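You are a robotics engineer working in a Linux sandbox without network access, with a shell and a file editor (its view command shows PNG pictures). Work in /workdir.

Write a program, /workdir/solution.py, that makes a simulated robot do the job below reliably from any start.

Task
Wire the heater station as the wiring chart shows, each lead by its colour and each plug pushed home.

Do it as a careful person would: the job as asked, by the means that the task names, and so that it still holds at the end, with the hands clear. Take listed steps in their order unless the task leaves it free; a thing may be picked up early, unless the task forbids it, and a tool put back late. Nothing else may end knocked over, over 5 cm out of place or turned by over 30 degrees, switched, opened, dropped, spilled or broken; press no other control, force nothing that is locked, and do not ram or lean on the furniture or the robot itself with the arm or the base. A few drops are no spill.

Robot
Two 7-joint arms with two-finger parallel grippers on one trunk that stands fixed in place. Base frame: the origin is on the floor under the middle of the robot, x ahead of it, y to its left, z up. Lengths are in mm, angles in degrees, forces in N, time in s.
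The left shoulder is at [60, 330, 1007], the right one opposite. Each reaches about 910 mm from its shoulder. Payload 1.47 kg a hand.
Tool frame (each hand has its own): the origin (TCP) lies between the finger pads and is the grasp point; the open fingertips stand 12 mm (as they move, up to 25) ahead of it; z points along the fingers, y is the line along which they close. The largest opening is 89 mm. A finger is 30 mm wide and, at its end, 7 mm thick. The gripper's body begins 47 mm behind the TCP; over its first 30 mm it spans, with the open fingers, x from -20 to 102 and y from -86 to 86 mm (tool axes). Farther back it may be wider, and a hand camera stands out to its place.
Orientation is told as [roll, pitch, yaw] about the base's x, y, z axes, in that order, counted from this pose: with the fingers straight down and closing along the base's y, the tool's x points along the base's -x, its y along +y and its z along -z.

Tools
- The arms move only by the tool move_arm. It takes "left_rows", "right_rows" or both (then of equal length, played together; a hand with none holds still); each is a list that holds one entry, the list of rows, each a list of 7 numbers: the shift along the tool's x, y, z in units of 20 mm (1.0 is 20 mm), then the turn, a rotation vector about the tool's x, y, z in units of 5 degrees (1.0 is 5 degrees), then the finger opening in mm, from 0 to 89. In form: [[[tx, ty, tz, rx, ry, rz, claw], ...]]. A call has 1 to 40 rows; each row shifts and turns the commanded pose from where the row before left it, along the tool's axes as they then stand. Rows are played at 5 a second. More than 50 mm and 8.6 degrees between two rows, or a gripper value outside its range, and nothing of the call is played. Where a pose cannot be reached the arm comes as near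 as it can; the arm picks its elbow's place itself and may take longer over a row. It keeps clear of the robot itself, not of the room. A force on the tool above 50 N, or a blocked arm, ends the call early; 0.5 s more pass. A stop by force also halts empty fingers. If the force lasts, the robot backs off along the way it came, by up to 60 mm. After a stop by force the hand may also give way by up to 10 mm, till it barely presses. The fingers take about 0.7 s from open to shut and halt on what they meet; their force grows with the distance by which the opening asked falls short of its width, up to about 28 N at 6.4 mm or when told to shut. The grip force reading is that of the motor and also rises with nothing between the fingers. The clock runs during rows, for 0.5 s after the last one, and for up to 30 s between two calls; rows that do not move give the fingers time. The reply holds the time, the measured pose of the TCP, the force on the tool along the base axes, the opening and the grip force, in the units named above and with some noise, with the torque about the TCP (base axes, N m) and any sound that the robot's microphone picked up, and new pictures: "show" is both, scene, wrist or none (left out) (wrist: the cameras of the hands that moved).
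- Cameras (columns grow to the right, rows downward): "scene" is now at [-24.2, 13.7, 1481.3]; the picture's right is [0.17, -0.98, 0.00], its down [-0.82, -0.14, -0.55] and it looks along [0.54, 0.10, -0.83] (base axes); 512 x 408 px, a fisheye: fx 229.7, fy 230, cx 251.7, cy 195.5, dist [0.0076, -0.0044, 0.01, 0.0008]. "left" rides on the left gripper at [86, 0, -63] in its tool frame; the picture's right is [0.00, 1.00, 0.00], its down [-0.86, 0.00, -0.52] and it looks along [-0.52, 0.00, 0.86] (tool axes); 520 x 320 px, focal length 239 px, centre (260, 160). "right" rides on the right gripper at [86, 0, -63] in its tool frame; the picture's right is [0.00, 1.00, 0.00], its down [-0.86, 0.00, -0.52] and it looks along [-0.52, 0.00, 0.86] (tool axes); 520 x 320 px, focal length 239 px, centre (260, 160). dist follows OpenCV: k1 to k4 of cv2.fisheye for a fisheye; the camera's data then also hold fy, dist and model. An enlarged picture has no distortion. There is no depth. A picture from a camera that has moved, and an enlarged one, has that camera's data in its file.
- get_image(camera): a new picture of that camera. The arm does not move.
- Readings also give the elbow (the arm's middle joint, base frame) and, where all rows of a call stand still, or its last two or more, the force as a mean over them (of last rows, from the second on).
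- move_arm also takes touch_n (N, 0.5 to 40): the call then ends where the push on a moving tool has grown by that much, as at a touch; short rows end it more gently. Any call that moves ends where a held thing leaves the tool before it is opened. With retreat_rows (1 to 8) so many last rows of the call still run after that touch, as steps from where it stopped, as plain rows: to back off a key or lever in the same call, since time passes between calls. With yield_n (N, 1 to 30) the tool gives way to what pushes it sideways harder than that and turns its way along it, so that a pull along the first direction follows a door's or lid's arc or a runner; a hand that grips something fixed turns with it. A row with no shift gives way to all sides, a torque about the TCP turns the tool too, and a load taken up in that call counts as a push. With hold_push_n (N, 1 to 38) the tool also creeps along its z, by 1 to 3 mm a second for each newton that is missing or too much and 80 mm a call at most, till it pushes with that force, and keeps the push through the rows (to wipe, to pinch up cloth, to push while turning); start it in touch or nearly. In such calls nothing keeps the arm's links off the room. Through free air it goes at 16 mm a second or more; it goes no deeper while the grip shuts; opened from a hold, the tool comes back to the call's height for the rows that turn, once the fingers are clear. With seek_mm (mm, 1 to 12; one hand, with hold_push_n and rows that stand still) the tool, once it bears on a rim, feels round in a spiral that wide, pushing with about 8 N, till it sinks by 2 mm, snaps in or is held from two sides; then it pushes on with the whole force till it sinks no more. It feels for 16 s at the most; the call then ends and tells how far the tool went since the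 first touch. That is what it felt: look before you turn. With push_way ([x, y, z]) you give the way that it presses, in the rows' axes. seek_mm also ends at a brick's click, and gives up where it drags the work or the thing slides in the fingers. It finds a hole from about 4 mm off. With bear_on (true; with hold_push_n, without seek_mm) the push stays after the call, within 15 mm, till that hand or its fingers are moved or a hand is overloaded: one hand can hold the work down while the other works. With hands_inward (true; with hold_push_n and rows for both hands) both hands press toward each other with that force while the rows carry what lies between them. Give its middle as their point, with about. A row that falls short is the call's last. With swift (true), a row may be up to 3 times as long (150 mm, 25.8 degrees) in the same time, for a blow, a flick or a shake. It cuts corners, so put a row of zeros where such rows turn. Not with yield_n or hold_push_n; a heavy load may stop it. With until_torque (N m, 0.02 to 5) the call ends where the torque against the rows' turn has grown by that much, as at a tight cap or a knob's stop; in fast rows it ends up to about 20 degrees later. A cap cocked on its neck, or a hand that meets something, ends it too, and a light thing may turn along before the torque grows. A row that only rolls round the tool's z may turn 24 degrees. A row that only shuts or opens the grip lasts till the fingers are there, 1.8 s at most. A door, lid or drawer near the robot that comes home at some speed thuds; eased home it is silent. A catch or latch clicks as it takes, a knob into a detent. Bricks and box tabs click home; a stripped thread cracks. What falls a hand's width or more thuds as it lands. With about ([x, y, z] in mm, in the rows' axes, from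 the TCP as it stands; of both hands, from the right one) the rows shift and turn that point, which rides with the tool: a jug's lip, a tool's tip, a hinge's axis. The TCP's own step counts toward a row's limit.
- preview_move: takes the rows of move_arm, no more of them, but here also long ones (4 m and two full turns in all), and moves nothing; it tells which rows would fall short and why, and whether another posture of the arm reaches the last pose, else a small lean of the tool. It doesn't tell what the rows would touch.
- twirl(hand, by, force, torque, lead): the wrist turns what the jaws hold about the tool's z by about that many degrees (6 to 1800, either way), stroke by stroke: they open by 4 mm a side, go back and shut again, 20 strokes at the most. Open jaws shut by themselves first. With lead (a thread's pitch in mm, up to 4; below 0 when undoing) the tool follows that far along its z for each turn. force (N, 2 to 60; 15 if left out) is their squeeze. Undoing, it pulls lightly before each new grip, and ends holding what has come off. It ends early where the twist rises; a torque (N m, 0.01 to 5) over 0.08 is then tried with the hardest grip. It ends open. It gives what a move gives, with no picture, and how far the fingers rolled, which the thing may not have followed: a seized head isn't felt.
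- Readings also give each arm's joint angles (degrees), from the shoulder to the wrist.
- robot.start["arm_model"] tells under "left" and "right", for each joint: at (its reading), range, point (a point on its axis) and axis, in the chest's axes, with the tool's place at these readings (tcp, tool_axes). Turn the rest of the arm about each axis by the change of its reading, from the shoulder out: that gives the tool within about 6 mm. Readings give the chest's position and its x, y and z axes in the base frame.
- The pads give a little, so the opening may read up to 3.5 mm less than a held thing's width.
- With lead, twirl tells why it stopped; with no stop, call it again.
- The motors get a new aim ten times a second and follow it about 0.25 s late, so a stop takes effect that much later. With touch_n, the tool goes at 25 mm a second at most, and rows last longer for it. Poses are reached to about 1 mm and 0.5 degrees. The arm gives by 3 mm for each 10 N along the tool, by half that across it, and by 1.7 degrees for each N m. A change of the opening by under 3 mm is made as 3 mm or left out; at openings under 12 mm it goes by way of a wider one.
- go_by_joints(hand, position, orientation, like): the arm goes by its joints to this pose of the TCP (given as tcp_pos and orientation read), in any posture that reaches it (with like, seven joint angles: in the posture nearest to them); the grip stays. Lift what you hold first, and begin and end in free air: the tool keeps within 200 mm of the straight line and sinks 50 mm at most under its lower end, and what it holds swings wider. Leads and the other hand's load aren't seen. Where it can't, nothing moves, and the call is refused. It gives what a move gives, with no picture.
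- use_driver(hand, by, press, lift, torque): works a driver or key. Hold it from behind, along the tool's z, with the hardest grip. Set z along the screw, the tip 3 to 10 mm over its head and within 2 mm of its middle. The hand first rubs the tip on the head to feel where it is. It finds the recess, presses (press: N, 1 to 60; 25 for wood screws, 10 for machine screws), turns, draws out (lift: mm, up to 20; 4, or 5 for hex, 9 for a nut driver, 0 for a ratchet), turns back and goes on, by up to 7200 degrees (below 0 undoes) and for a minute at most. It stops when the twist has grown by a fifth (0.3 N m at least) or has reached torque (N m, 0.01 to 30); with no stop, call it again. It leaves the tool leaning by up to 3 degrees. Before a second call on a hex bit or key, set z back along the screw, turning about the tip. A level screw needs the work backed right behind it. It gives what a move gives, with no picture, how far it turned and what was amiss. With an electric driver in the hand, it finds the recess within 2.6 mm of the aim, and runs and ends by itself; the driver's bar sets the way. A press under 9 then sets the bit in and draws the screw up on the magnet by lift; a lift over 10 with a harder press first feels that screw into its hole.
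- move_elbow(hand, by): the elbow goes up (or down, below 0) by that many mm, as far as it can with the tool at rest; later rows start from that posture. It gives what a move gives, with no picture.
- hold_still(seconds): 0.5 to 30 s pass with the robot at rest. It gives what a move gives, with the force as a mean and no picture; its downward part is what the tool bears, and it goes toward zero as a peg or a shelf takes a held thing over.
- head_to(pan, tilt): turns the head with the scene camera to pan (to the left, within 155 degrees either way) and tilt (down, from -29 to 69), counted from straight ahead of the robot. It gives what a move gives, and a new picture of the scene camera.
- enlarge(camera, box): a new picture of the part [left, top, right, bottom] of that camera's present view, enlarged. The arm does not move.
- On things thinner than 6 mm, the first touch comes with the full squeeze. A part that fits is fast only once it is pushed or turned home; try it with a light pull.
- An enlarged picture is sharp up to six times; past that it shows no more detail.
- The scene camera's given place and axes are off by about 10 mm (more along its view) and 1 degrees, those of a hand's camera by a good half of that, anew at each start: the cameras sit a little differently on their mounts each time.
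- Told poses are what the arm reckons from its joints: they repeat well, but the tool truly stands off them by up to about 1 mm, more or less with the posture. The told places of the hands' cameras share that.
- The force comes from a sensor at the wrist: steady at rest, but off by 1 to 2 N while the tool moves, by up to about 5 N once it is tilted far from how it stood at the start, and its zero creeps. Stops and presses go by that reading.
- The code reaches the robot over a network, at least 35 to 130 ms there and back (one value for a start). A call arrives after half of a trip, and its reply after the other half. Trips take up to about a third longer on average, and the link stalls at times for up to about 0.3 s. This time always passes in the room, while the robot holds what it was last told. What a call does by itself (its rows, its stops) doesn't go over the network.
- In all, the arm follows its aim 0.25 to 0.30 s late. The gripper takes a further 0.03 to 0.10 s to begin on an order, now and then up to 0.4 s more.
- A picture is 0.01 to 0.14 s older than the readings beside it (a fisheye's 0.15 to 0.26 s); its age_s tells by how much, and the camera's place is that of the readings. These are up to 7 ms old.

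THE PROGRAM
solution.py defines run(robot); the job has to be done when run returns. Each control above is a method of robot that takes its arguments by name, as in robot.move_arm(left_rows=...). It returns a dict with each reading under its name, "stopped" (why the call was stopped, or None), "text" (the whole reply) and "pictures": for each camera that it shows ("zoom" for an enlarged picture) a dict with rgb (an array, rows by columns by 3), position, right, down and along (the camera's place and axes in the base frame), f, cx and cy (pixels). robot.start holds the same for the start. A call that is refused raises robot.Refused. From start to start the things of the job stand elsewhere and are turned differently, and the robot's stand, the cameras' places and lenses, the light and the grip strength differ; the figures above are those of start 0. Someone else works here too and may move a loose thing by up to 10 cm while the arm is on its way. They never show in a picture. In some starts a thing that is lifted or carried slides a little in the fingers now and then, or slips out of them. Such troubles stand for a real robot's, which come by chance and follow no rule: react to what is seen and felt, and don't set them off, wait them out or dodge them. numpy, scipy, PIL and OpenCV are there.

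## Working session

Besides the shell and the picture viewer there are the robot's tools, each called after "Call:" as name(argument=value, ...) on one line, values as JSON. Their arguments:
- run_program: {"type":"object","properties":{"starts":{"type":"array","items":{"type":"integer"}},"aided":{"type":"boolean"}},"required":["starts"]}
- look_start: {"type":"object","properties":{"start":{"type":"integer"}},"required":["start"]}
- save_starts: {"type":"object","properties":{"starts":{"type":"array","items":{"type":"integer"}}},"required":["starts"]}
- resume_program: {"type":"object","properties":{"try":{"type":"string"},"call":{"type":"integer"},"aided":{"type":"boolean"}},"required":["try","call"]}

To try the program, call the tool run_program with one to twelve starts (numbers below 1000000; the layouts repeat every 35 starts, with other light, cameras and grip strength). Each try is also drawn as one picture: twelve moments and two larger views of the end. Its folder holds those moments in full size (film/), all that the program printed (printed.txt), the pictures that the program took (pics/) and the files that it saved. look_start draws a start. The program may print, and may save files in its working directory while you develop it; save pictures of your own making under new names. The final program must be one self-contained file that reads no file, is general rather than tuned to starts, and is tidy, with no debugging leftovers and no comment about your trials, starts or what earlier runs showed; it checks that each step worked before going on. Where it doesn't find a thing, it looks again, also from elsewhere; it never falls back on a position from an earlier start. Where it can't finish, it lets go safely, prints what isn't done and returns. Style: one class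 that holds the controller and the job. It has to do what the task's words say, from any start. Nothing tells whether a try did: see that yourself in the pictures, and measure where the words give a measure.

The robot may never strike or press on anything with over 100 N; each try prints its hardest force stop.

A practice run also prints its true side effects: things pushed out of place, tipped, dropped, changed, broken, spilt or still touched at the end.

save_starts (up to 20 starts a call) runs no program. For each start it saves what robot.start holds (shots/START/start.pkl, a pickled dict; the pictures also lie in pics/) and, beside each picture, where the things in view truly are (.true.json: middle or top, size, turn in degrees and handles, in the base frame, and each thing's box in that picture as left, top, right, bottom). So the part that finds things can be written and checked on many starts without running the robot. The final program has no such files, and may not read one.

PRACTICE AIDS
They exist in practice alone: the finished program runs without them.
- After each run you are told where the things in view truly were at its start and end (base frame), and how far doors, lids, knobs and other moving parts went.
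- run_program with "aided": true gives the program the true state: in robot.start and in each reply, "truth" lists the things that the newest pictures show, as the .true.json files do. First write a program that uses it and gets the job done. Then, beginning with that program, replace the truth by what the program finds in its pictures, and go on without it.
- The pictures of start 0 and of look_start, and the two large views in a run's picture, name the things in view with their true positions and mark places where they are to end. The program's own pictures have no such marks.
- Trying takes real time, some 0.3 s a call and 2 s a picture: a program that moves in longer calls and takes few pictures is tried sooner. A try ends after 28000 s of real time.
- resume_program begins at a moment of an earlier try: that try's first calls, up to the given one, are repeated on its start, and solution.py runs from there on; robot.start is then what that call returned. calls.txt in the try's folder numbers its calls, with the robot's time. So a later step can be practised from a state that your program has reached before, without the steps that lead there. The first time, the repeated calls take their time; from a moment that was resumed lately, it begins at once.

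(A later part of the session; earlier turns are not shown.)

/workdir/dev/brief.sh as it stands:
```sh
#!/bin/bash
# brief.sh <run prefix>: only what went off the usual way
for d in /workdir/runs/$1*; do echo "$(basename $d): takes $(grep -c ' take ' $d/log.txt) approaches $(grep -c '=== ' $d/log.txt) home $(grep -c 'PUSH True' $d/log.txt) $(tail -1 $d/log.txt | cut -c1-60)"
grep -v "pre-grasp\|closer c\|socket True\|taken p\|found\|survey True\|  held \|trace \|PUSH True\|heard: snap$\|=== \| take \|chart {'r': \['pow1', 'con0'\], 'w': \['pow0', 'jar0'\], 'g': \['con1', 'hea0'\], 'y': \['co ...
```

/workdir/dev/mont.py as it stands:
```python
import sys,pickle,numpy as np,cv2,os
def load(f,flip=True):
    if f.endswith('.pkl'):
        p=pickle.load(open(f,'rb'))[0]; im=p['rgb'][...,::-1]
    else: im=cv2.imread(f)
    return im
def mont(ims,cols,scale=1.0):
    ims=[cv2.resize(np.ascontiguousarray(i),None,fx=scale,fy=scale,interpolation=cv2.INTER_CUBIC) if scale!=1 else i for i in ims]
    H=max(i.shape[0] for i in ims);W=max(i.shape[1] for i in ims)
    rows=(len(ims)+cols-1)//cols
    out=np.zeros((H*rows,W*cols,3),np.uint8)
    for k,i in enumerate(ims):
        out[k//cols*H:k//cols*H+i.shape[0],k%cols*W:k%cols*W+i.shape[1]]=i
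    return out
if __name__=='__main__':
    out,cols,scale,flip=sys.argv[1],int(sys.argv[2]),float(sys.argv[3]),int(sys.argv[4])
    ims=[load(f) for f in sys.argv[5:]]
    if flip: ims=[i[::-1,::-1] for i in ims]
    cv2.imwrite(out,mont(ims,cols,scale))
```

Call:
run_program(starts=[300,490,337], aided=true)

```text
start 300: the program ran to its end; ended at 2326 s after 1450 calls; force stops 0; side effects: none; picture: runs/023_start300/film.png
truly, at the start (base frame, mm): red lead middle [587.0, 281.0, 754.0]; red plug middle [590.0, 418.0, 757.0], turned 42.0 degrees; red plug middle [588.0, 145.0, 757.0], turned 134.0 degrees; white lead middle [544.0, 282.0, 754.0]; white plug middle [547.0, 418.0, 757.0], turned 42.0 degrees; white plug middle [545.0, 145.0, 757.0], turned 134.0 degrees; green lead middle [501.0, 282.0, 754.0]; green plug middle [504.0, 421.0, 757.0], turned 60.0 degrees; green plug middle [502.0, 143.0, 757.0], turned 118.0 degrees; yellow lead middle [577.0, -79.0, 754.0]; yellow plug middle [580.0, 58.0, 757.0], turned 23.0 degrees; yellow plug middle [579.0, -215.0, 757.0], turned 150.0 degrees; blue lead middle [519.0, -78.0, 754.0]; blue plug middle [522.0, 58.0, 757.0], turned 23.0 degrees; blue plug middle [521.0, -215.0, 757.0], turned 150.0 degrees; coil stand middle [667.0, -64.0, 796.0], turned -90.0 degrees
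truly, at the end (base frame, mm): red lead middle [679.0, 181.0, 877.0]; red plug middle [667.0, 134.0, 803.0], turned -158.0 degrees; red plug middle [681.0, 231.0, 803.0], turned 23.0 degrees; white lead middle [688.0, 320.0, 878.0]; white plug middle [682.0, 361.0, 803.0], turned 160.0 degrees; white plug middle [681.0, 271.0, 803.0], turned 21.0 degrees; green lead middle [732.0, 32.0, 843.0]; green plug middle [762.0, -36.0, 801.0], turned 157.0 degrees; green plug middle [666.0, 96.0, 801.0], turned 12.0 degrees; yellow lead middle [670.0, 5.0, 883.0]; yellow plug middle [677.0, -34.0, 803.0], turned 157.0 degrees; yellow plug middle [665.0, 57.0, 804.0], turned -16.0 degrees; blue lead middle [652.0, -46.0, 845.0]; blue plug middle [664.0, 20.0, 803.0], turned 180.0 degrees; blue plug middle [651.0, -134.0, 809.0], turned 10.0 degrees
All five leads are wired as the chart shows.

start 490: the program ran to its end; ended at 983 s after 523 calls; force stops 0; side effects: none; picture: runs/023_start490/film.png
truly, at the start (base frame, mm): red lead middle [576.0, 127.0, 754.0]; red plug middle [577.0, 264.0, 757.0], turned 43.0 degrees; red plug middle [577.0, -10.0, 757.0], turned 135.0 degrees; white lead middle [533.0, 127.0, 754.0]; white plug middle [534.0, 264.0, 757.0], turned 43.0 degrees; white plug middle [534.0, -10.0, 757.0], turned 135.0 degrees; green lead middle [490.0, 127.0, 754.0]; green plug middle [491.0, 266.0, 757.0], turned 60.0 degrees; green plug middle [491.0, -12.0, 757.0], turned 118.0 degrees; yellow lead middle [567.0, -233.0, 754.0]; yellow plug middle [570.0, -96.0, 757.0], turned 24.0 degrees; yellow plug middle [570.0, -370.0, 757.0], turned 150.0 degrees; blue lead middle [509.0, -233.0, 754.0]; blue plug middle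 [512.0, -96.0, 757.0], turned 24.0 degrees; blue plug middle [512.0, -370.0, 757.0], turned 150.0 degrees; coil stand middle [657.0, -218.0, 796.0], turned -90.0 degrees
truly, at the end (base frame, mm): red lead middle [674.0, 39.0, 880.0]; red plug middle [669.0, 4.0, 803.0], turned -159.0 degrees; red plug middle [670.0, 77.0, 803.0], turned 41.0 degrees; white lead middle [677.0, 167.0, 878.0]; white plug middle [670.0, 207.0, 803.0], turned -170.0 degrees; white plug middle [670.0, 117.0, 803.0], turned 21.0 degrees; green lead middle [726.0, -113.0, 843.0]; green plug middle [752.0, -190.0, 801.0], turned 153.0 degrees; green plug middle [669.0, -34.0, 801.0], turned 11.0 degrees; yellow lead middle [679.0, -130.0, 880.0]; yellow plug middle [666.0, -190.0, 803.0], turned 160.0 degrees; blue lead middle [666.0, -214.0, 857.0]; blue plug middle [670.0, -110.0, 803.0], turned 179.0 degrees; blue plug middle [670.0, -317.0, 803.0], turned 32.0 degrees; wand dock middle [698.0, -333.0, 808.0], turned -90.0 degrees
All five leads are wired as the chart shows.

start 337: the program ran to its end; ended at 1019 s after 551 calls; force stops 0; side effects: none; picture: runs/023_start337/film.png
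truly, at the start (base frame, mm): red lead middle [579.0, 219.0, 754.0]; red plug middle [580.0, 356.0, 757.0], turned 43.0 degrees; red plug middle [581.0, 82.0, 757.0], turned 135.0 degrees; white lead middle [536.0, 219.0, 754.0]; white plug middle [537.0, 355.0, 757.0], turned 43.0 degrees; white plug middle [538.0, 82.0, 757.0], turned 135.0 degrees; green lead middle [493.0, 218.0, 754.0]; green plug middle [494.0, 357.0, 757.0], turned 60.0 degrees; green plug middle [495.0, 79.0, 757.0], turned 119.0 degrees; yellow lead middle [573.0, -141.0, 754.0]; yellow plug middle [575.0, -4.0, 757.0], turned 24.0 degrees; yellow plug middle [576.0, -278.0, 757.0], turned 150.0 degrees; blue lead middle [515.0, -142.0, 754.0]; blue plug middle [517.0, -5.0, 757.0], turned 24.0 degrees; blue plug middle [518.0, -278.0, 757.0], turned 150.0 degrees; coil stand middle [663.0, -126.0, 796.0], turned -90.0 degrees
truly, at the end (base frame, mm): red lead middle [681.0, 132.0, 879.0]; red plug middle [673.0, 97.0, 803.0], turned -160.0 degrees; red plug middle [673.0, 169.0, 803.0], turned 11.0 degrees; white lead middle [678.0, 258.0, 878.0]; white plug middle [673.0, 209.0, 803.0], turned 21.0 degrees; green lead middle [731.0, -20.0, 843.0]; green plug middle [758.0, -97.0, 801.0], turned 153.0 degrees; green plug middle [673.0, 58.0, 801.0], turned 11.0 degrees; yellow lead middle [684.0, -38.0, 880.0]; yellow plug middle [671.0, -97.0, 803.0], turned 161.0 degrees; yellow plug middle [673.0, 20.0, 803.0], turned -1.0 degrees; blue lead middle [671.0, -122.0, 858.0]; blue plug middle [673.0, -18.0, 803.0], turned -180.0 degrees; blue plug middle [675.0, -225.0, 803.0], turned 32.0 degrees
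All five leads are wired as the chart shows.
```

```bash
cd /workdir && dev/brief.sh 023 70; grep -n "trace\|PUSH\|held \|seek" runs/023_start300/log.txt | cut -c1-420 | tail -60
```

```text
023_start300: takes 16 approaches 17 home 10 [c1450 v218 t2326 r5775] END
[c430 v93 t800 r1894]     move stop heldyellow {} left 26.1 F [1.3, -2.0, 29.1] SHORT
[c431 v93 t800 r1898]     move stop heldyellow {} left 27.0 F [1.2, -1.6, 29.8] SHORT
[c432 v93 t801 r1902]     move stop heldyellow {} left 25.8 F [1.2, -1.1, 29.4] SHORT
[c433 v93 t802 r1905]     move stop heldyellow {} left 27.0 F [-0.5, -1.9, 30.3] SHORT
[c434 v93 t815 r1966]   seek ['he right tool went since the first touch: [-1.9, -10.9, 2.3]'] 
[c455 v93 t832 r2037]   PUSH False h 1.7  F [0.0, -1.1, -0.9]  TRUTH [([675.0, -36.0, 803.0], 1), ([677.0, 60.0, 812.0], 24)]
[c498 v106 t951 r2353]   socket False [0. 0. 0.]
[c513 v112 t999 r2491] inspect 7 {('controller', 0): array([-12.5, -12.2,   0. ]), ('controller', 1): array([-10.4, -12.1,   0. ]), ('controller', 2): array([ -8.2, -12. 
[c560 v122 t1113 r2747]   seek ['the right tool went since the first touch: [-4.9, 2.6, -8.2]']  it sank and bears again, or is held fro
   TEXT ['right hand out of reach, approached as far as the arm can: row 5 (row 5: the arm is stretched; short by 19.0 mm and 5.0 degrees)']
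[c564 v122 t1123 r2767]     move stop heldyellow {'touch_n': 6} left 37.9 F [-0.1, -0.6, -1.2] SHORT
   TEXT ['right hand out of reach, approached as far as the arm can: row 1 (row 1: the arm is stretched; short by 17.0 mm and 1.0 degrees)']
[c566 v122 t1133 r2786]     move stop wideblue {'touch_n': 8} left 275.5 F [-0.2, -0.7, -1.2] SHORT
   TEXT ['right hand out of reach, approached as far as the arm can: row 1 (row 1: the arm is stretched; short by 27.0 mm and 2.0 degrees)']
[c568 v122 t1135 r2788]     move stop wideblue {'touch_n': 8} left 276.1 F [-0.2, -0.5, -1.3] SHORT
   TEXT ['right hand out of reach, approached as far as the arm can: row 1 (row 1: the arm is stretched; short by 27.0 mm and 2.0 degrees)']
[c570 v122 t1137 r2792]     move stop wideblue {'touch_n': 8} left 276.9 F [-0.2, -1.1, -0.9] SHORT
   TEXT ['right hand out of reach, approached as far as the arm can: row 1 (row 1: the arm is stretched; short by 27.0 mm and 2.0 degrees)']
[c617 v124 t1151 r2841]     move stop wideblue {'touch_n': 8} left 277.0 F [-0.4, -0.8, -1.2] SHORT
   TEXT ['right hand out of reach, approached as far as the arm can: row 1 (row 1: the arm is stretched; short by 27.0 mm and 2.0 degrees)']
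[c619 v124 t1153 r2844]     move stop wideblue {'touch_n': 8} left 276.9 F [-0.3, -0.9, -1.2] SHORT
   TEXT ['right hand out of reach, approached as far as the arm can: row 1 (row 1: the arm is stretched; short by 27.0 mm and 2.0 degrees)']
[c621 v124 t1155 r2846]     move stop wideblue {'touch_n': 8} left 277.9 F [0.0, -1.0, -1.2] SHORT
   TEXT ['right hand out of reach, approached as far as the arm can: row 1 (row 1: the arm is stretched; short by 27.0 mm and 2.0 degrees)']
[c643 v128 t1191 r2901]     move stop wideblue {'touch_n': 8} left 277.6 F [-0.2, -1.0, -1.0] SHORT
   TEXT ['right hand out of reach, approached as far as the arm can: row 1 (row 1: the arm is stretched; short by 27.0 mm and 2.0 degrees)']
[c645 v128 t1193 r2904]     move stop wideblue {'touch_n': 8} left 278.6 F [-0.1, -0.7, -1.3] SHORT
   TEXT ['right hand out of reach, approached as far as the arm can: row 1 (row 1: the arm is stretched; short by 28.0 mm and 2.0 degrees)']
[c647 v128 t1194 r2905]     move stop wideblue {'touch_n': 8} left 278.1 F [-0.1, -0.7, -1.0] SHORT
   TEXT ['right hand out of reach, approached as far as the arm can: row 1 (row 1: the arm is stretched; short by 27.0 mm and 2.0 degrees)']
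[c668 v132 t1220 r2948]     move stop wideblue {'touch_n': 8} left 278.2 F [-0.1, -0.7, -1.2] SHORT
   TEXT ['right hand out of reach, approached as far as the arm can: row 1 (row 1: the arm is stretched; short by 28.0 mm and 2.0 degrees)']
[c670 v132 t1222 r2950]     move stop wideblue {'touch_n': 8} left 279.0 F [-0.1, -0.8, -1.1] SHORT
   TEXT ['right hand out of reach, approached as far as the arm can: row 1 (row 1: the arm is stretched; short by 28.0 mm and 2.0 degrees)']
[c672 v132 t1224 r2952]     move stop wideblue {'touch_n': 8} left 279.1 F [0.1, -0.6, -1.0] SHORT
   TEXT ['right hand out of reach, approached as far as the arm can: row 1 (row 1: the arm is stretched; short by 28.0 mm and 2.0 degrees)']
[c686 v136 t1258 r3008]     move stop zoomblue {'touch_n': 8} left 280.0 F [0.0, -1.1, -0.9] SHORT
   TEXT ['right hand out of reach, approached as far as the arm can: row 1 (row 1: the arm is stretched; short by 27.0 mm and 2.0 degrees)']
[c688 v136 t1260 r3011]     move stop zoomblue {'touch_n': 8} left 279.6 F [0.0, -0.9, -0.8] SHORT
   TEXT ['right hand out of reach, approached as far as the arm can: row 1 (row 1: the arm is stretched; short by 27.0 mm and 2.0 degrees)']
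[c690 v136 t1262 r3013]     move stop zoomblue {'touch_n': 8} left 280.0 F [-0.2, -1.0, -1.1] SHORT
   TEXT ['right hand out of reach, approached as far as the arm can: row 1 (row 1: the arm is stretched; short by 28.0 mm and 2.0 degrees)']
[c730 v138 t1278 r3053]     move stop zoomblue {'touch_n': 8} left 279.6 F [-0.1, -0.5, -1.2] SHORT
   TEXT ['right hand out of reach, approached as far as the arm can: row 1 (row 1: the arm is stretched; short by 28.0 mm and 2.0 degrees)']
[c732 v138 t1280 r3054]     move stop zoomblue {'touch_n': 8} left 280.3 F [0.1, -0.7, -0.9] SHORT
   TEXT ['right hand out of reach, approached as far as the arm can: row 1 (row 1: the arm is stretched; short by 28.0 mm and 2.0 degrees)']
[c734 v138 t1282 r3057]     move stop zoomblue {'touch_n': 8} left 281.0 F [0.1, -0.8, -1.1] SHORT
   TEXT ['right hand out of reach, approached as far as the arm can: row 1 (row 1: the arm is stretched; short by 28.0 mm and 2.0 degrees)']
[c736 v138 t1284 r3059]     move stop zoomblue {'touch_n': 8} left 280.6 F [0.2, -0.7, -1.1] SHORT
   TEXT ['right hand out of reach, approached as far as the arm can: row 1 (row 1: the arm is stretched; short by 28.0 mm and 2.0 degrees)']
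[c738 v138 t1285 r3061]     move stop zoomblue {'touch_n': 8} left 282.1 F [0.3, -0.9, -1.1] SHORT
   TEXT ['right hand out of reach, approached as far as the arm can: row 1 (row 1: the arm is stretched; short by 28.0 mm and 2.0 degrees)']
[c740 v138 t1287 r3063]     move stop zoomblue {'touch_n': 8} left 281.3 F [0.0, -1.2, -0.4] SHORT
   TEXT ['right hand out of reach, approached as far as the arm can: row 1 (row 1: the arm is stretched; short by 28.0 mm and 2.0 degrees)']
[c742 v138 t1289 r3065]     move stop zoomblue {'touch_n': 8} left 281.5 F [-0.1, -1.2, -0.7] SHORT
   TEXT ['right hand out of reach, approached as far as the arm can: row 1 (row 1: the arm is stretched; short by 28.0 mm and 2.0 degrees)']
[c744 v138 t1291 r3067]     move stop zoomblue {'touch_n': 8} left 282.6 F [-0.3, -1.1, -1.0] SHORT
   TEXT ['right hand out of reach, approached as far as the arm can: row 1 (row 1: the arm is stretched; short by 28.0 mm and 2.0 degrees)']
[c746 v138 t1292 r3068]     move stop zoomblue {'touch_n': 8} left 282.0 F [-0.3, -1.2, -1.0] SHORT
   TEXT ['right hand out of reach, approached as far as the arm can: row 1 (row 1: the arm is stretched; short by 28.0 mm and 2.0 degrees)']
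[c748 v138 t1294 r3071]     move stop zoomblue {'touch_n': 8} left 283.5 F [-0.2, -0.9, -1.1] SHORT
   TEXT ['right hand out of reach, approached as far as the arm can: row 1 (row 1: the arm is stretched; short by 28.0 mm and 2.0 degrees)']
[c750 v138 t1296 r3073]     move stop zoomblue {'touch_n': 8} left 282.9 F [-0.2, -0.8, -1.2] SHORT
   TEXT ['right hand out of reach, approached as far as the arm can: row 1 (row 1: the arm is stretched; short by 28.0 mm and 2.0 degrees)']
[c752 v138 t1298 r3075]     move stop zoomblue {'touch_n': 8} left 282.9 F [0.0, -0.8, -1.2] SHORT
   TEXT ['right hand out of reach, approached as far as the arm can: row 1 (row 1: the arm is stretched; short by 28.0 mm and 2.0 degrees)']
[c754 v138 t1300 r3078]     move stop zoomblue {'touch_n': 8} left 284.2 F [0.0, -1.1, -1.3] SHORT
   TEXT ['right hand out of reach, approached as far as the arm can: row 1 (row 1: the arm is stretched; short by 28.0 mm and 2.0 degrees)']
[c756 v138 t1302 r3080]     move stop zoomblue {'touch_n': 8} left 283.7 F [0.0, -1.2, -1.5] SHORT
   TEXT ['right hand out of reach, approached as far as the arm can: row 1 (row 1: the arm is stretched; short by 28.0 mm and 2.0 degrees)']
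023_start337: takes 10 approaches 10 home 10 [c551 v123 t1019 r2368] END
023_start490: takes 10 approaches 10 home 10 [c523 v119 t983 r2280] END
[c45 v21 t102 r163]     move stop prered {'step': 3, 'touch_n': 4} left 0.8 F [-0.2, -0.4, 0.3] stopped in row 7 (left hand): the force on the tool changed by as much as 
[c237 v61 t444 r899]     move stop pregreen {'step': 3, 'touch_n': 4} left 1.7 F [-0.1, -0.6, 0.4] stopped in row 7 (right hand): the force on the tool changed by as much
[c288 v71 t532 r1092]     move stop pregreen {'step': 3, 'touch_n': 4} left 1.5 F [0.3, -0.8, 0.6] stopped in row 7 (right hand): the force on the tool changed by as much
[c339 v81 t621 r1355]     move stop preyellow {'step': 3, 'touch_n': 4} left 1.6 F [-0.3, -0.6, 0.4] stopped in row 7 (right hand): the force on the tool changed by as mu
[c388 v91 t716 r1598]     move stop preyellow {'step': 3, 'touch_n': 4} left 0.5 F [-0.1, -0.6, 0.4] stopped in row 7 (right hand): the force on the tool changed by as mu
[c438 v101 t820 r1868]     move stop preblue {'step': 3, 'touch_n': 4} left 1.8 F [-0.3, -0.2, 0.9] stopped in row 7 (right hand): the force on the tool changed by as muc
10:[c56 v23 t135 r232]   held  p[-18.    0.4  28.1] lean 17.2 skew 0.0 roll 0 gap 13.2  ERR [-1.1  0.5 -2.6] tilt 1/1
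12:      trace 01111111 14.9:0/1/0.2 12.6:0/1/0.2 10.5:0/1/0.4 9.0:2/2/0.2 8.7:4/4/0.2 7.2:5/3/0.5 6.4:7/3/0.4 5.3:8/3/0.5 4.8:10/3/0.3 4.2:12/4/0.4 3.8:14/3/0.2 -0.5:8/4/0.4
13:[c70 v23 t147 r268]   PUSH True h -0.4 heard: snap F [-1.9, -0.2, 2.7]  TRUTH [([608.0, 405.0, 763.0], 62), ([680.0, 231.0, 803.0], 1)]
21:[c106 v33 t230 r436]   held  p[-19.6   0.5  20.7] lean 13.2 skew 0.0 roll 0 gap 12.7  ERR [-0.7 -0.8 -0.7] tilt 5/5
23:      trace 01100011 13.5:0/1/0.2 11.1:0/1/0.2 10.4:3/1/0.2 9.9:4/2/0.1 9.3:6/2/0.1 9.1:8/3/0.2 7.8:9/0/0.5 7.3:11/3/0.2 6.5:13/2/0.5 6.3:15/2/0.2 2.1:12/2/0.1
24:[c119 v33 t241 r478]   PUSH True h 2.1 heard: snap F [-0.9, -0.3, 2.6]  TRUTH [([681.0, 158.0, 803.0], 1), ([680.0, 231.0, 803.0], 1)]
32:[c156 v43 t323 r648]   held  p[-18.1   0.4  26.6] lean 15.4 skew 0.0 roll 0 gap 13.2  ERR [-1.3  0.3 -2.4] tilt 2/2
34:      trace 01111111 15.5:0/1/0.2 13.5:0/1/0.2 11.2:0/1/0.3 9.4:0/1/0.2 8.2:3/2/0.2 7.1:5/3/0.3 6.6:8/4/0.4 5.5:8/3/0.4 5.0:9/2/0.5 4.1:12/3/0.2 3.7:13/2/0.4 -0.1:10/0/0.4
35:[c170 v43 t335 r696]   PUSH True h -0.1 heard: snap F [1.7, 0.7, 0.5]  TRUTH [([564.0, 418.0, 762.0], 65), ([681.0, 271.0, 803.0], 0)]
43:[c205 v53 t407 r830]   held  p[-17.7   1.1  25.9] lean 20.8 skew 0.0 roll 0 gap 12.7  ERR [-2.3 -0.4 -0.7] tilt 3/3
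45:      trace 01111111 13.7:-0/1/0.3 12.1:-0/1/0.4 10.6:2/2/0.4 9.4:3/2/0.4 8.9:6/4/0.5 8.6:8/4/0.5 7.1:9/4/0.2 6.9:10/3/0.4 6.3:13/4/0.6 6.0:14/3/0.4 1.9:11/1/0.2
46:[c218 v53 t418 r865]   PUSH True h 1.8 heard: snap F [-0.6, -0.1, 1.1]  TRUTH [([681.0, 361.0, 803.0], 0), ([681.0, 271.0, 803.0], 0)]
54:[c253 v63 t493 r1012]   held  p[-18.    0.9  27.6] lean 16.5 skew 0.0 roll 0 gap 13.2  ERR [-1.   0.5 -3. ] tilt 1/0
56:      trace 11111111 17.3:-0/1/0.5 15.6:-0/1/0.4 13.4:-0/1/0.4 12.6:2/2/0.3 12.4:6/3/0.3 12.4:7/4/0.3 12.3:9/4/0.5 6.1:5/3/0.4 5.5:5/1/0.3 5.3:8/3/0.4 4.4:10/3/0.3 4.1:11/3/0.5 3.5:13/2/0.4 -0.7:11/1/0.3
57:[c269 v63 t506 r1065]   PUSH True h -0.7 heard: snap F [-0.2, -0.9, 1.2]  TRUTH [([597.0, 299.0, 763.0], 62), ([680.0, 120.0, 801.0], 1)]
65:[c305 v73 t599 r1298]   held  p[-16.7   1.4  27.6] lean 27.1 skew 0.0 roll 0 gap 13.2  ERR [-1.7 -0.  -2.7] tilt 3/2
67:      trace 11111112 17.7:-1/1/0.3 15.5:-1/1/0.4 13.5:-1/1/0.4 12.1:-0/1/0.2 11.6:2/4/0.2 10.0:3/2/0.3 9.2:4/3/0.4 9.2:4/1/0.2 6.1:4/1/0.1 6.1:5/2/0.2 5.4:7/2/0.4 5.0:7/1/0.5 4.8:9/2/0.3 4.3:11/3/0.4 3.9:12/2/0.3 3.6:14/3/0.1 -0.6:12/1/0.1
68:[c324 v73 t615 r1379]   PUSH True h -0.6 heard: snap F [-0.1, -2.2, -0.1]  TRUTH [([762.0, -36.0, 801.0], 1), ([680.0, 120.0, 801.0], 0)]
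76:[c359 v83 t684 r1561]   held  p[-17.7   1.5  28. ] lean 17.6 skew 0.0 roll 0 gap 13.2  ERR [-1.2  0.7 -1.2] tilt 0/0
78:      trace 01111111 14.5:-1/1/0.1 12.4:-1/1/0.1 10.4:-0/1/0.2 9.4:2/2/0.3 8.4:4/1/0.4 8.0:5/3/0.4 7.8:7/2/0.4 6.4:8/1/0.1 6.1:10/3/0.3 5.5:12/4/0.4 5.3:13/2/0.4 0.8:10/1/0.3
79:[c373 v83 t696 r1617]   PUSH True h 0.8 heard: snap F [1.5, -1.4, 1.8]  TRUTH [([675.0, -36.0, 803.0], 1), ([592.0, -215.0, 762.0], 63)]
87:[c409 v93 t782 r1815]   held  p[-21.2   1.   21.8] lean 25.5 skew 0.0 roll 0 gap 12.7  ERR [-1.  -1.1 -3.1] tilt 7/6
92:[c434 v93 t815 r1966]   seek ['he right tool went since the first touch: [-1.9, -10.9, 2.3]'] 
93:      trace 12212222 14.1:-1/2/0.1 11.7:-1/1/0.1 10.5:-1/1/0.1 8.4:-1/1/0.2 7.4:0/2/0.3 6.6:3/3/0.3 6.3:5/3/0.3 6.1:7/2/0.6 5.8:9/2/0.3 5.7:12/2/0.4 5.6:14/3/0.2 5.6:17/5/0.3 5.7:18/2/0.4 5.7:21/3/0.3 5.6:22/2/0.5 5.6:24/4/0.3 5.4:25/2/0.3 4.4:26/3/0.1 3.7:28/3/0.3 3.1:29/2/0.5 1.9:30/2/0.3 -1.3:29/2/0.3 -2.2:30/2/0.4 -0.6:6/7/6.1 -1.3:9/3/5.0 -1.3:12/4/4.3 -1.0:15/3/3.2 -1.0:16/3/2.4 -1.0:19/4/1.3 -1.2:21/3/0.6 -
94:[c455 v93 t832 r2037]   PUSH False h 1.7  F [0.0, -1.1, -0.9]  TRUTH [([675.0, -36.0, 803.0], 1), ([677.0, 60.0, 812.0], 24)]
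110:[c546 v122 t1094 r2677]   held  p[-21.4   0.9  21.3] lean 20.2 skew 0.0 roll 0 gap 13.2  ERR [-6.  -0.5 -1.9] tilt 3/1
112:[c560 v122 t1113 r2747]   seek ['the right tool went since the first touch: [-4.9, 2.6, -8.2]']  it sank and bears again, or is held fro
113:      trace 10111111111111212 13.8:-2/2/0.2 11.8:-1/2/0.3 10.4:-1/1/0.6 10.0:2/2/0.3 9.9:5/4/0.3 9.9:6/2/0.5 9.9:9/2/0.3 9.9:12/3/0.3 9.5:13/2/0.5 9.5:16/4/0.4 9.5:18/2/0.3 9.5:20/3/0.4 0.8:-5/2/2.0
114:[c561 v122 t1114 r2751]   PUSH True h 0.9 heard: snap F [-1.4, -1.7, -9.5]  TRUTH [([675.0, -36.0, 803.0], 1), ([674.0, 69.0, 804.0], 6)]
496:[c1020 v156 t1558 r3549]   held  p[-19.2   0.8  28.6] lean 27.4 skew 0.0 roll 0 gap 13.2  ERR [-2.3 -1.2 -1. ] tilt 9/2
499:[c1040 v156 t1586 r3685]   seek ['the right tool went since the first touch: [-4.9, -9.6, 2.8]'] 
500:      trace 12111222 14.0:-0/1/0.3 12.5:-1/1/0.4 10.7:2/2/0.3 9.4:2/2/0.2 8.3:4/1/0.1 8.2:6/0/0.2 8.0:8/1/0.2 7.9:12/4/0.3 7.8:14/3/0.6 7.8:16/3/0.3 7.8:18/3/0.3 7.6:19/2/0.6 7.3:21/1/0.3 7.1:24/3/0.4 6.9:26/4/0.4 6.7:28/3/0.4 6.7:29/2/0.7 6.3:31/2/0.2 8.5:7/7/2.7 7.3:8/3/1.8 7.3:11/1/1.0 7.3:15/3/0.3 7.4:17/4/0.4 7.1:19/3/0.5 6.6:20/2/0.4 6.5:22/3/0.5 6.3:25/3/0.5 6.2:27/3/0.2 6.0:29/3/0.5 5.6:30/1/0.4 5.0:32/1/
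501:[c1062 v156 t1605 r3775]   PUSH False h 10.0  F [0.4, -0.7, -0.7]  TRUTH [([663.0, 21.0, 813.0], 13), ([572.0, -152.0, 764.0], 64)]
509:[c1100 v166 t1716 r4031]   held  p[-19.6   0.7  27.6] lean 26.1 skew 0.0 roll 0 gap 13.2  ERR [-2.1 -2.2 -2.3] tilt 8/1
510:[c1114 v166 t1737 r4125]   seek ['the right tool went since the first touch: [-4.5, 8.5, -1.5]'] 
511:      trace 11122232 14.0:0/2/0.3 12.2:0/2/0.3 10.2:0/1/0.6 10.1:3/2/0.3 10.1:6/4/0.3 10.1:9/3/0.5 10.1:11/2/0.3 10.0:14/4/0.3 10.1:15/3/0.2 10.1:18/3/0.5 10.0:20/3/0.5 10.0:21/3/0.5 7.6:12/7/3.0 7.3:13/6/1.6 7.1:15/6/0.5 7.1:16/6/0.2 7.2:19/7/0.2 7.0:21/7/0.7 6.6:23/6/0.4 6.3:24/5/0.8 6.1:25/4/0.4 6.1:28/4/0.5 5.9:30/3/0.6 5.6:32/3/0.4
512:[c1135 v166 t1754 r4201]   PUSH False h 10.7  F [1.3, -1.7, 0.4]  TRUTH [([574.0, 1.0, 764.0], 59), ([679.0, -154.0, 813.0], 11)]
521:[c1173 v176 t1860 r4441]   held  p[-20.5   1.1  23.6] lean 26.0 skew 0.0 roll 0 gap 13.2  ERR [-2.2 -3.1 -0.4] tilt 8/2
522:[c1188 v176 t1883 r4547]   seek ['the right tool went since the first touch: [-4.8, 7.5, 0.9]'] 
523:      trace 12222333 15.0:0/2/0.3 12.9:0/2/0.3 10.9:1/2/0.3 10.7:3/2/0.4 10.7:7/4/0.2 10.6:9/3/0.5 10.3:4/7/0.2 8.5:13/5/0.2 8.5:15/5/0.3 8.5:18/5/0.3 8.4:19/4/0.1 8.4:20/2/0.4 8.1:23/4/0.5 8.5:12/7/1.1 8.4:14/6/0.4 8.1:16/6/0.3 7.9:16/5/0.3 7.9:18/4/0.5 7.9:21/5/0.6 7.8:23/5/0.5 7.7:25/4/0.5 7.6:27/3/0.2 7.4:28/3/0.4 6.5:29/2/0.6 6.0:30/2/0.6 3.7:31/3/0.3 2.7:32/2/0.1
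524:[c1211 v176 t1902 r4625]   PUSH False h 9.1  F [1.1, -1.6, 0.1]  TRUTH [([581.0, 31.0, 766.0], 50), ([672.0, -142.0, 815.0], 20)]
533:[c1249 v186 t1991 r4821]   held  p[-20.5   0.7  24.3] lean 22.6 skew 0.0 roll 0 gap 12.7  ERR [-2.  -1.7 -1.8] tilt 5/4
536:[c1269 v186 t2017 r4943]   seek ['the right tool went since the first touch: [-6.2, 9.0, 2.0]'] 
537:      trace 12232333 13.7:0/3/0.4 11.6:1/2/0.2 9.8:1/2/0.2 9.6:3/2/0.4 8.3:5/1/0.6 7.7:5/1/0.3 7.6:9/2/0.4 7.5:11/2/0.4 7.5:15/4/0.5 7.2:17/4/0.4 6.5:18/2/0.5 6.5:20/2/0.5 6.2:22/3/0.5 6.1:25/4/0.4 5.9:27/3/0.5 5.7:29/3/0.3 5.7:30/3/0.3 4.6:32/2/0.6 5.8:12/9/2.3 5.9:16/9/1.1 5.8:17/8/0.2 5.7:20/7/0.4 5.7:21/6/0.3 5.5:23/5/0.6 5.3:26/5/0.4 5.3:26/5/0.7 5.2:28/4/0.5 4.8:30/3/0.4 4.1:31/3/0.2 2.4:32/4/0.4
538:[c1290 v186 t2034 r5015]   PUSH False h 6.9  F [1.4, -1.8, 0.4]  TRUTH [([584.0, 43.0, 766.0], 52), ([660.0, -128.0, 812.0], 14)]
549:[c1338 v202 t2155 r5262]   held  p[-20.2   0.7  26. ] lean 24.2 skew 0.0 roll 0 gap 13.2  ERR [-2.9 -1.7 -2.9] tilt 6/3
550:[c1357 v202 t2181 r5388]   seek ['the right tool went since the first touch: [-7.9, 5.9, 2.1]'] 
551:      trace 12222333 13.4:0/2/0.4 11.5:-0/1/0.4 9.0:0/2/0.4 8.9:3/3/0.4 7.9:3/2/0.3 7.0:5/2/0.5 6.8:7/1/0.4 6.7:11/3/0.4 6.7:13/3/0.3 6.1:16/2/0.6 5.7:18/2/0.8 5.6:19/2/0.3 5.5:21/2/0.6 5.1:24/2/0.2 5.1:28/4/0.3 4.8:30/4/0.5 3.8:31/1/0.4 5.3:10/8/4.3 5.1:13/7/3.0 5.1:16/6/1.6 5.0:18/6/1.0 4.8:21/4/0.2 4.7:23/4/0.4 4.7:23/4/0.6 4.4:25/3/0.6 4.2:29/4/0.3 3.9:31/2/0.5 5.1:-3/4/0.4 5.2:-0/4/0.4 5.3:3/4/0.2 5.2:6/4/0.
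552:[c1386 v202 t2204 r5494]   PUSH True h 3.1  F [-4.9, -6.3, 8.7]  TRUTH [([579.0, 41.0, 764.0], 59), ([652.0, -133.0, 808.0], 9)]
560:[c1422 v212 t2269 r5644]   held  p[-19.    1.   24.9] lean 14.8 skew 0.0 roll 0 gap 12.7  ERR [-1.8  0.3 -0.4] tilt 3/3
562:      trace 00111111 14.1:0/2/0.2 12.7:0/2/0.2 11.7:2/3/0.3 10.4:4/5/0.3 9.5:6/3/0.4 9.2:7/2/0.3 8.0:9/5/0.3 7.6:11/3/0.3 7.2:12/4/0.4 6.5:14/2/0.3 2.5:11/1/0.2
563:[c1435 v212 t2280 r5693]   PUSH True h 2.6 heard: snap F [-2.4, 1.2, 2.8]  TRUTH [([664.0, 20.0, 803.0], 0), ([651.0, -134.0, 809.0], 4)]
```

```bash
cd /workdir && cat src/00_head.py src/10_motion.py
```

```text
"""Wire the heater station: five leads, ten plugs, as the wiring chart shows.

Lengths are in mm and angles in degrees unless a name says otherwise.  A pose is a pair
(position, rotation matrix) in the base frame.  A plug's own frame has its origin in the middle
of the face that carries the pin, and x along the pin.  A socket is named (device, number), the
sockets of a device being counted from the left.
"""
import itertools

import cv2
import numpy as np
from scipy import ndimage, optimize
from scipy.spatial import cKDTree
from scipy.spatial.transform import Rotation

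HANDS = ("left", "right")
SIDE = {"left": 1.0, "right": -1.0}
SHOULDER = {hand: np.array([60.0, 330.0 * side, 1007.0]) for hand, side in SIDE.items()}
UP = np.array([0.0, 0.0, 1.0])
TOOL_DOWN = np.diag([-1.0, 1.0, -1.0])

# Each device: the colour of its top over that of the board, how many sockets it has, its case
# (x, y, half depth, half width) and what stands on it (x, y, radius, height), from its sockets' middle.
DEVICES = {
    "jar warmer": ((1.50, 1.47, 1.37), 1, (28, 15, 60, 43), (50, 15, 32, 5)),
    "power supply": ((0.86, 0.87, 0.88), 2, (28, 0, 60, 43), None),
    "controller": ((0.38, 0.38, 0.38), 4, (28, 0, 60, 80), (63, -37, 13, 13)),
    "coil stand": ((0.79, 0.55, 0.37), 1, (-8, -28, 28, 50), (-5, -58, 19, 51)),
    "heat probe": ((0.46, 0.92, 0.98), 1, (-8, -28, 28, 50), (-5, -58, 17, 59)),
    "wand dock": ((0.54, 0.42, 0.75), 1, (28, -15, 60, 35), (58, -15, 11, 76)),
}
CASE_HEIGHT = 40.0

# The chart: its lean, half its size with its prop, its rows' heights up the slope, and its paper's colour.
CHART_LEAN, CHART_HALF, BAR_LENGTH = 30.0, np.array([60.0, 212.0, 154.0]), 109.0
CHART_ROWS = np.linspace(233.5, 32.8, 5)
PAPER = np.array([1.55, 1.52, 1.42])

# Each lead: the hues and the strength of its colour, the length of its pins and of its cord.
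LEADS = {
    "red": ((-14, 12), 0.50, 10.0, 250.0),
    "white": (None, None, 10.0, 250.0),
    "green": ((105, 162), 0.36, 14.0, 250.0),
    "yellow": ((39, 66), 0.56, 10.0, 290.0),
    "blue": ((205, 242), 0.46, 10.0, 290.0),
}
PLUG_LENGTH, PLUG_HALF, PLUG_ROUNDING = 25.3, 6.45, 2.4
SLEEVE_END, SLEEVE_FOOT, SLEEVE_RIM = 35.0, 3.8, 3.3
PLUG_MIDDLE = np.array([-PLUG_LENGTH / 2, 0.0, 0.0])
FINGER_TIP, FINGER_HALF = 24.5, 15.0
OPEN_TO_TAKE, OPEN_TO_LEAVE = 30.0, 24.0
# How far before, beside and above its socket a held plug waits, so that the camera sees past it.
SIGHT = (48, 28, 38)


class Wiring:
    """The controller of the two arms and the wiring job."""

    def __init__(self, robot):
        self.robot = robot
        self.state = robot.start
        self.aim = {hand: self.pose(hand) for hand in HANDS}
        self.claw = {hand: min(89.0, self.state[hand + "_finger_gap"]) for hand in HANDS}
        self.heard = ""
        self.popped = False
        self.mount = {}
        for hand in HANDS:
            picture = robot.start["pictures"][hand]
            place, axes = self.pose(hand)
            self.mount[hand] = (axes.T @ (picture["position"] - place), axes.T @ self.camera_axes(picture))
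        self.mount_error = {hand: np.zeros(6) for hand in HANDS}
        self.tint = {hand: np.ones(3, np.float32) for hand in HANDS}
        self.level = 790.0
        self.sockets = {}
        self.facing = {}
        self.labels = {}
        self.wiring = {}
        self.filled = {}
        self.cords = {}
        self.chart = None
        self.busy = HANDS[0]
        self.sockets_moved = False
        self.failures = 0
        self.dice = np.random.default_rng(0)

    # ------------------------------------------------------------------ geometry

    @staticmethod
    def turn(axis, degrees):
        return Rotation.from_euler(axis, degrees, degrees=True).as_matrix()

    @staticmethod
    def unit(vector):
        return vector / np.maximum(np.linalg.norm(vector, axis=-1, keepdims=True), 1e-9)

    @staticmethod
    def angle_between(axes, other):
        return np.degrees(Rotation.from_matrix(axes.T @ other).magnitude())

    @staticmethod
    def compose(outer, inner):
        return outer[0] + outer[1] @ inner[0], outer[1] @ inner[1]

    @staticmethod
    def invert(pose):
        return -pose[1].T @ pose[0], pose[1].T

    @staticmethod
    def steps(start, end, step, turn_step):
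        """Poses along the straight way from start (left out) to end."""
        spin = Rotation.from_matrix(start[1].T @ end[1]).as_rotvec()
        count = int(max(1, np.ceil(np.linalg.norm(end[0] - start[0]) / step),
                        np.ceil(np.degrees(np.linalg.norm(spin)) / turn_step)))
        shares = np.arange(1, count + 1) / count
        turns = Rotation.from_rotvec(shares[:, None] * spin).as_matrix()
        return [(start[0] + share * (end[0] - start[0]), start[1] @ turned) for share, turned in zip(shares, turns)]

    def along(self, waypoints, step, turn_step):
        """Poses along the straight ways from the first waypoint (left out) through the others."""
        return [pose for leg in zip(waypoints, waypoints[1:]) for pose in self.steps(*leg, step, turn_step)]

    # ------------------------------------------------------------------ moving

    def pose(self, hand):
        return (np.array(self.state[hand + "_tcp_pos"], float),
                self.turn("xyz", self.state[hand + "_orientation"]) @ TOOL_DOWN)

    def joints(self, hand):
        return np.radians(self.state[hand + "_joint angles"])

    def note(self, reply):
        self.state = reply
        sounds = " ".join(line for line in reply["text"].splitlines() if line.startswith("heard"))
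        self.heard += sounds
        self.popped |= "pop" in sounds
        return reply

    def rows(self, hand, poses):
        rows, last = [], self.aim[hand]
        for pose in poses:
            shift = last[1].T @ (pose[0] - last[0]) / 20.0
            spin = np.degrees(Rotation.from_matrix(last[1].T @ pose[1]).as_rotvec()) / 5.0
            rows.append([float(value) for value in (*shift, *spin, self.claw[hand])])
            last = pose
        return rows

    def move(self, hand, *waypoints, step=30.0, turn_step=6.0, **options):
        """Lead the tool straight through the waypoints; True if it was neither stopped nor fell short."""
        poses = self.along([self.aim[hand], *waypoints], step, turn_step)
        for first in range(0, len(poses), 40):
            part = poses[first:first + 40]
            start = self.aim[hand]
            reply = self.note(self.robot.move_arm(**{hand + "_rows": [self.rows(hand, part)]}, **options))
            place, axes = self.pose(hand)
            if reply["stopped"]:
                self.aim[hand] = (place, axes)
                if "row's line" in reply["stopped"]:
                    line = [start, *self.along([start, *part], 0.1, 90)]
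                    self.aim[hand] = min(line, key=lambda pose: np.linalg.norm(pose[0] - place))
                return False
            self.aim[hand] = part[-1]
            if np.linalg.norm(place - part[-1][0]) > 25 or self.angle_between(axes, part[-1][1]) > 6:
                return False
        return True

    def in_reach(self, hand, *waypoints):
        poses = self.along([self.aim[hand], *waypoints], 60.0, 15.0)
        if len(poses) > 40:
            poses = waypoints
        try:
            reply = self.robot.preview_move(**{hand + "_rows": [self.rows(hand, poses)]})
        except self.robot.Refused:
            return False
        return "every row is in reach" in reply["text"]

    def set_fingers(self, hand, opening):
        self.claw[hand] = float(opening)
        self.note(self.robot.move_arm(**{hand + "_rows": [self.rows(hand, [self.aim[hand]] * 4)]}))

    def swing(self, hand, pose, joints=None):
        """Go through free air by the joints, ending in the posture nearest to the given one."""
        if joints is None:
            joints = self.posture(hand, pose)
        if joints is None:
            return False
        angles = Rotation.from_matrix(pose[1] @ TOOL_DOWN).as_euler("xyz", degrees=True)
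        try:
            self.note(self.robot.go_by_joints(hand=hand, position=pose[0].tolist(), orientation=angles.tolist(),
                                              like=np.degrees(joints).tolist()))
        except self.robot.Refused:
            return False
        arrived = not self.state["stopped"] and np.linalg.norm(self.pose(hand)[0] - pose[0]) < 6
        self.aim[hand] = pose if arrived else self.pose(hand)
        return arrived

    # ------------------------------------------------------------------ the arm's model

    def forward(self, hand, joints):
        """Tool places and axes, and the joints' points and axes, for many postures at once."""
        model = self.robot.start["arm_model"][hand]
        chest = np.array(self.robot.start["chest position"])
        points, hinges = np.array(model["point"]) + chest, self.unit(np.array(model["axis"]))
        change = joints - np.radians(model["at"])
        axes, shift = np.tile(np.eye(3), (len(joints), 1, 1)), np.zeros((len(joints), 3))
        joint_points, joint_axes = [], []
        for index in range(7):
            joint_points.append(axes @ points[index] + shift)
            joint_axes.append(axes @ hinges[index])
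            axes = axes @ Rotation.from_rotvec(change[:, index, None] * hinges[index]).as_matrix()
            shift = joint_points[-1] - axes @ points[index]
        return (axes @ (np.array(model["tcp"]) + chest) + shift, axes @ np.array(model["tool_axes"]).T,
                np.stack(joint_points, 1), np.stack(joint_axes, 1))

    def solve(self, hand, places, axes, joints, rounds):
        """Damped inverse kinematics for many poses at once: the postures, and which of them arrive."""
        limits = np.radians(self.robot.start["arm_model"][hand]["range"]) + np.radians([6.0, -6.0])
        limits[3, 0] = np.radians(28.0)
        for _ in range(rounds + 1):
            tool, tool_axes, points, hinges = self.forward(hand, joints)
            miss = axes @ tool_axes.transpose(0, 2, 1)
            error = np.hstack([(places - tool) / 300.0, Rotation.from_matrix(miss).as_rotvec()])
            jacobian = np.concatenate([np.cross(hinges, tool[:, None] - points) / 300.0, hinges], 2)
            normal = jacobian.transpose(0, 2, 1) @ jacobian + 2e-3 * np.eye(6)
            change = (jacobian @ np.linalg.solve(normal, error[..., None]))[..., 0]
            change *= np.minimum(1.0, 0.4 / np.maximum(np.abs(change).max(1, keepdims=True), 1e-9))
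            joints = np.clip(joints + change, limits[:, 0], limits[:, 1])
        return joints, np.abs(error).max(1) < 0.01

    def seed_postures(self, hand, places, axes):
        """Elbow-up postures that roughly face the poses, with the last joint wound to suit."""
        wrists = places - 247.0 * axes[:, :, 2]
        bearing = np.arctan2(wrists[:, 1] - SHOULDER[hand][1], wrists[:, 0] - SHOULDER[hand][0])
        joints = np.tile(np.radians([0.0, 25.0, 0.0, 95.0, 0.0, 70.0, 0.0]), (len(places), 1))
        joints[:, 0] = -SIDE[hand] * bearing
        _, tool_axes, _, hinges = self.forward(hand, joints)
        quaternion = Rotation.from_matrix(axes @ tool_axes.transpose(0, 2, 1)).as_quat()
        twist = 2.0 * np.arctan2(np.sum(quaternion[:, :3] * hinges[:, 6], 1), quaternion[:, 3])
        joints[:, 6] = np.clip((twist + np.pi) % (2.0 * np.pi) - np.pi, -2.9, 2.9)
        return joints

    def posture(self, hand, pose):
        places, axes = np.tile(pose[0], (3, 1)), np.tile(pose[1], (3, 1, 1))
        seeds = self.seed_postures(hand, places, axes)
        seeds[1:, 6] = (-2.6, 2.6)
        joints, arrived = self.solve(hand, places, axes, seeds, 30)
        return joints[np.argmax(arrived)] if arrived.any() else None
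```

```bash
cd /workdir && cat dev/off.py; ls runs/023_start300/*held* ; ls runs | cut -c1-3 | sort | uniq -c | tail -8; ls runs/*/v*held*.pkl | wc -l; ls dev
```

```text
import glob,pickle,sys,os,time
sys.path.insert(0,'/workdir/dev')
from mont import mont
exec(''.join(open(f).read() for f in sorted(glob.glob('/workdir/src/*.py'))))
np.set_printoptions(precision=1, suppress=True, linewidth=200)
def loadv(f):
    v=pickle.load(open(f,'rb')); v['rgb']=(v['rgb']/v.get('tint',1)).astype(np.float32); v['file']=f; return v
def mk(run):
    class R: start=pickle.load(open(run+'/start.pkl','rb'))
    return Wiring(R)
def views(run,pat=''): return [loadv(f) for f in sorted(glob.glob(run+'/v*'+pat+'*.pkl'))]
def bgr(im): return np.ascontiguousarray(np.clip(im,0,255).astype(np.uint8)[...,::-1])
def save(ims,cols,name='m0',scale=1.0): cv2.imwrite(f'/workdir/pics/{name}.png',mont(ims,cols,scale))

def world(run):
    w=mk(run); w.__dict__.update(pickle.load(open(run+'/world.pkl','rb'))); return w
def overlay(w,v,plug,size=130,span=70,mask=None):
    c=plug[0]-12*plug[1][:,0]; u=w.project(v,c); k=size/(span*v['f']/np.linalg.norm(c-w.camera(v)[0]))
    M=np.array([[k,0,size/2-k*u[0]],[0,k,size/2-k*u[1]]])
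    src=bgr(v['rgb']) if mask is None else cv2.cvtColor((w.lead_mask(v,mask)*255).astype(np.uint8),cv2.COLOR_GRAY2BGR)
    im=cv2.warpAffine(src,M,(size,size),flags=cv2.INTER_CUBIC)
    for q in w.project(v,np.vstack([w.outline(v,plug)[0],plug[0]+10*plug[1][:,0]])):
        cv2.circle(im,tuple(np.rint((M@[*q,1])*8).astype(int)),5,(255,0,255),-1,cv2.LINE_AA,3)
    return im
def desc(plug):
    a=plug[1][:,0]; c=plug[0]-12*a
    roll=np.degrees(np.arctan2(plug[1][2,1],plug[1][2,2])); roll=(roll+45)%90-45
    return 'c %s yaw %.1f pitch %.1f roll %.0f'%(c,np.degrees(np.arctan2(a[1],a[0])),np.degrees(np.arcsin(-a[2])),roll)
COL={'red':(0,0,255),'white':(255,255,255),'green':(0,200,0),'yellow':(0,220,255),'blue':(255,120,0)}
def cloudpic(w,k=0.9):
    c=w.middle_of('controller'); top=np.full((int(400*k),int(760*k),3),60,np.uint8); front=np.full((int(240*k),int(760*k),3),40,np.uint8)
    def P(p): return np.column_stack([(c[1]+380-p[:,1])*k,(c[0]+160-p[:,0])*k,(w.level+195-p[:,2])*k]).astype(int)
    for col,cl in w.cords.items():
        for u,v,z in P(cl): cv2.circle(top,(u,v),1,COL[col],-1); cv2.circle(front,(u,z),1,COL[col],-1)
    for u,v,z in P(np.array(list(w.sockets.values()))): cv2.circle(top,(u,v),3,(255,0,255),1); cv2.circle(front,(u,z),3,(255,0,255),1)
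    return np.vstack([top,front])
def wat(run,call=10**6):
    w=mk(run); f=[f for f in sorted(glob.glob(run+'/w[0-9]*.pkl')) if int(os.path.basename(f)[1:4])<=call][-1]; w.__dict__.update(pickle.load(open(f,'rb'))); return w
def fitof(v): return pickle.load(open(os.path.dirname(v['file'])+'/f'+os.path.basename(v['file'])[1:4]+'.pkl','rb'))
runs/023_start300/v022_heldred.pkl
runs/023_start300/v032_heldred.pkl
runs/023_start300/v042_heldwhite.pkl
runs/023_start300/v052_heldwhite.pkl
runs/023_start300/v062_heldgreen.pkl
runs/023_start300/v072_heldgreen.pkl
runs/023_start300/v082_heldyellow.pkl
runs/023_start300/v092_heldyellow.pkl
runs/023_start300/v121_heldyellow.pkl
runs/023_start300/v155_heldblue.pkl
runs/023_start300/v165_heldblue.pkl
runs/023_start300/v175_heldblue.pkl
runs/023_start300/v185_heldblue.pkl
runs/023_start300/v201_heldblue.pkl
runs/023_start300/v211_heldblue.pkl
      1 016
      1 017
      3 018
      6 019
     12 020
      1 021
     12 022
      3 023
268
base.py
brief.sh
e1.py
e2.py
e3.py
e4.py
e5.py
e6.py
e7.py
e8.py
e9.py
ends.py
final.sh
final_022.py
full.py
geo.py
hook.py
kin.py
mk.sh
mont.py
off.py
sheet.py
sub.py
```

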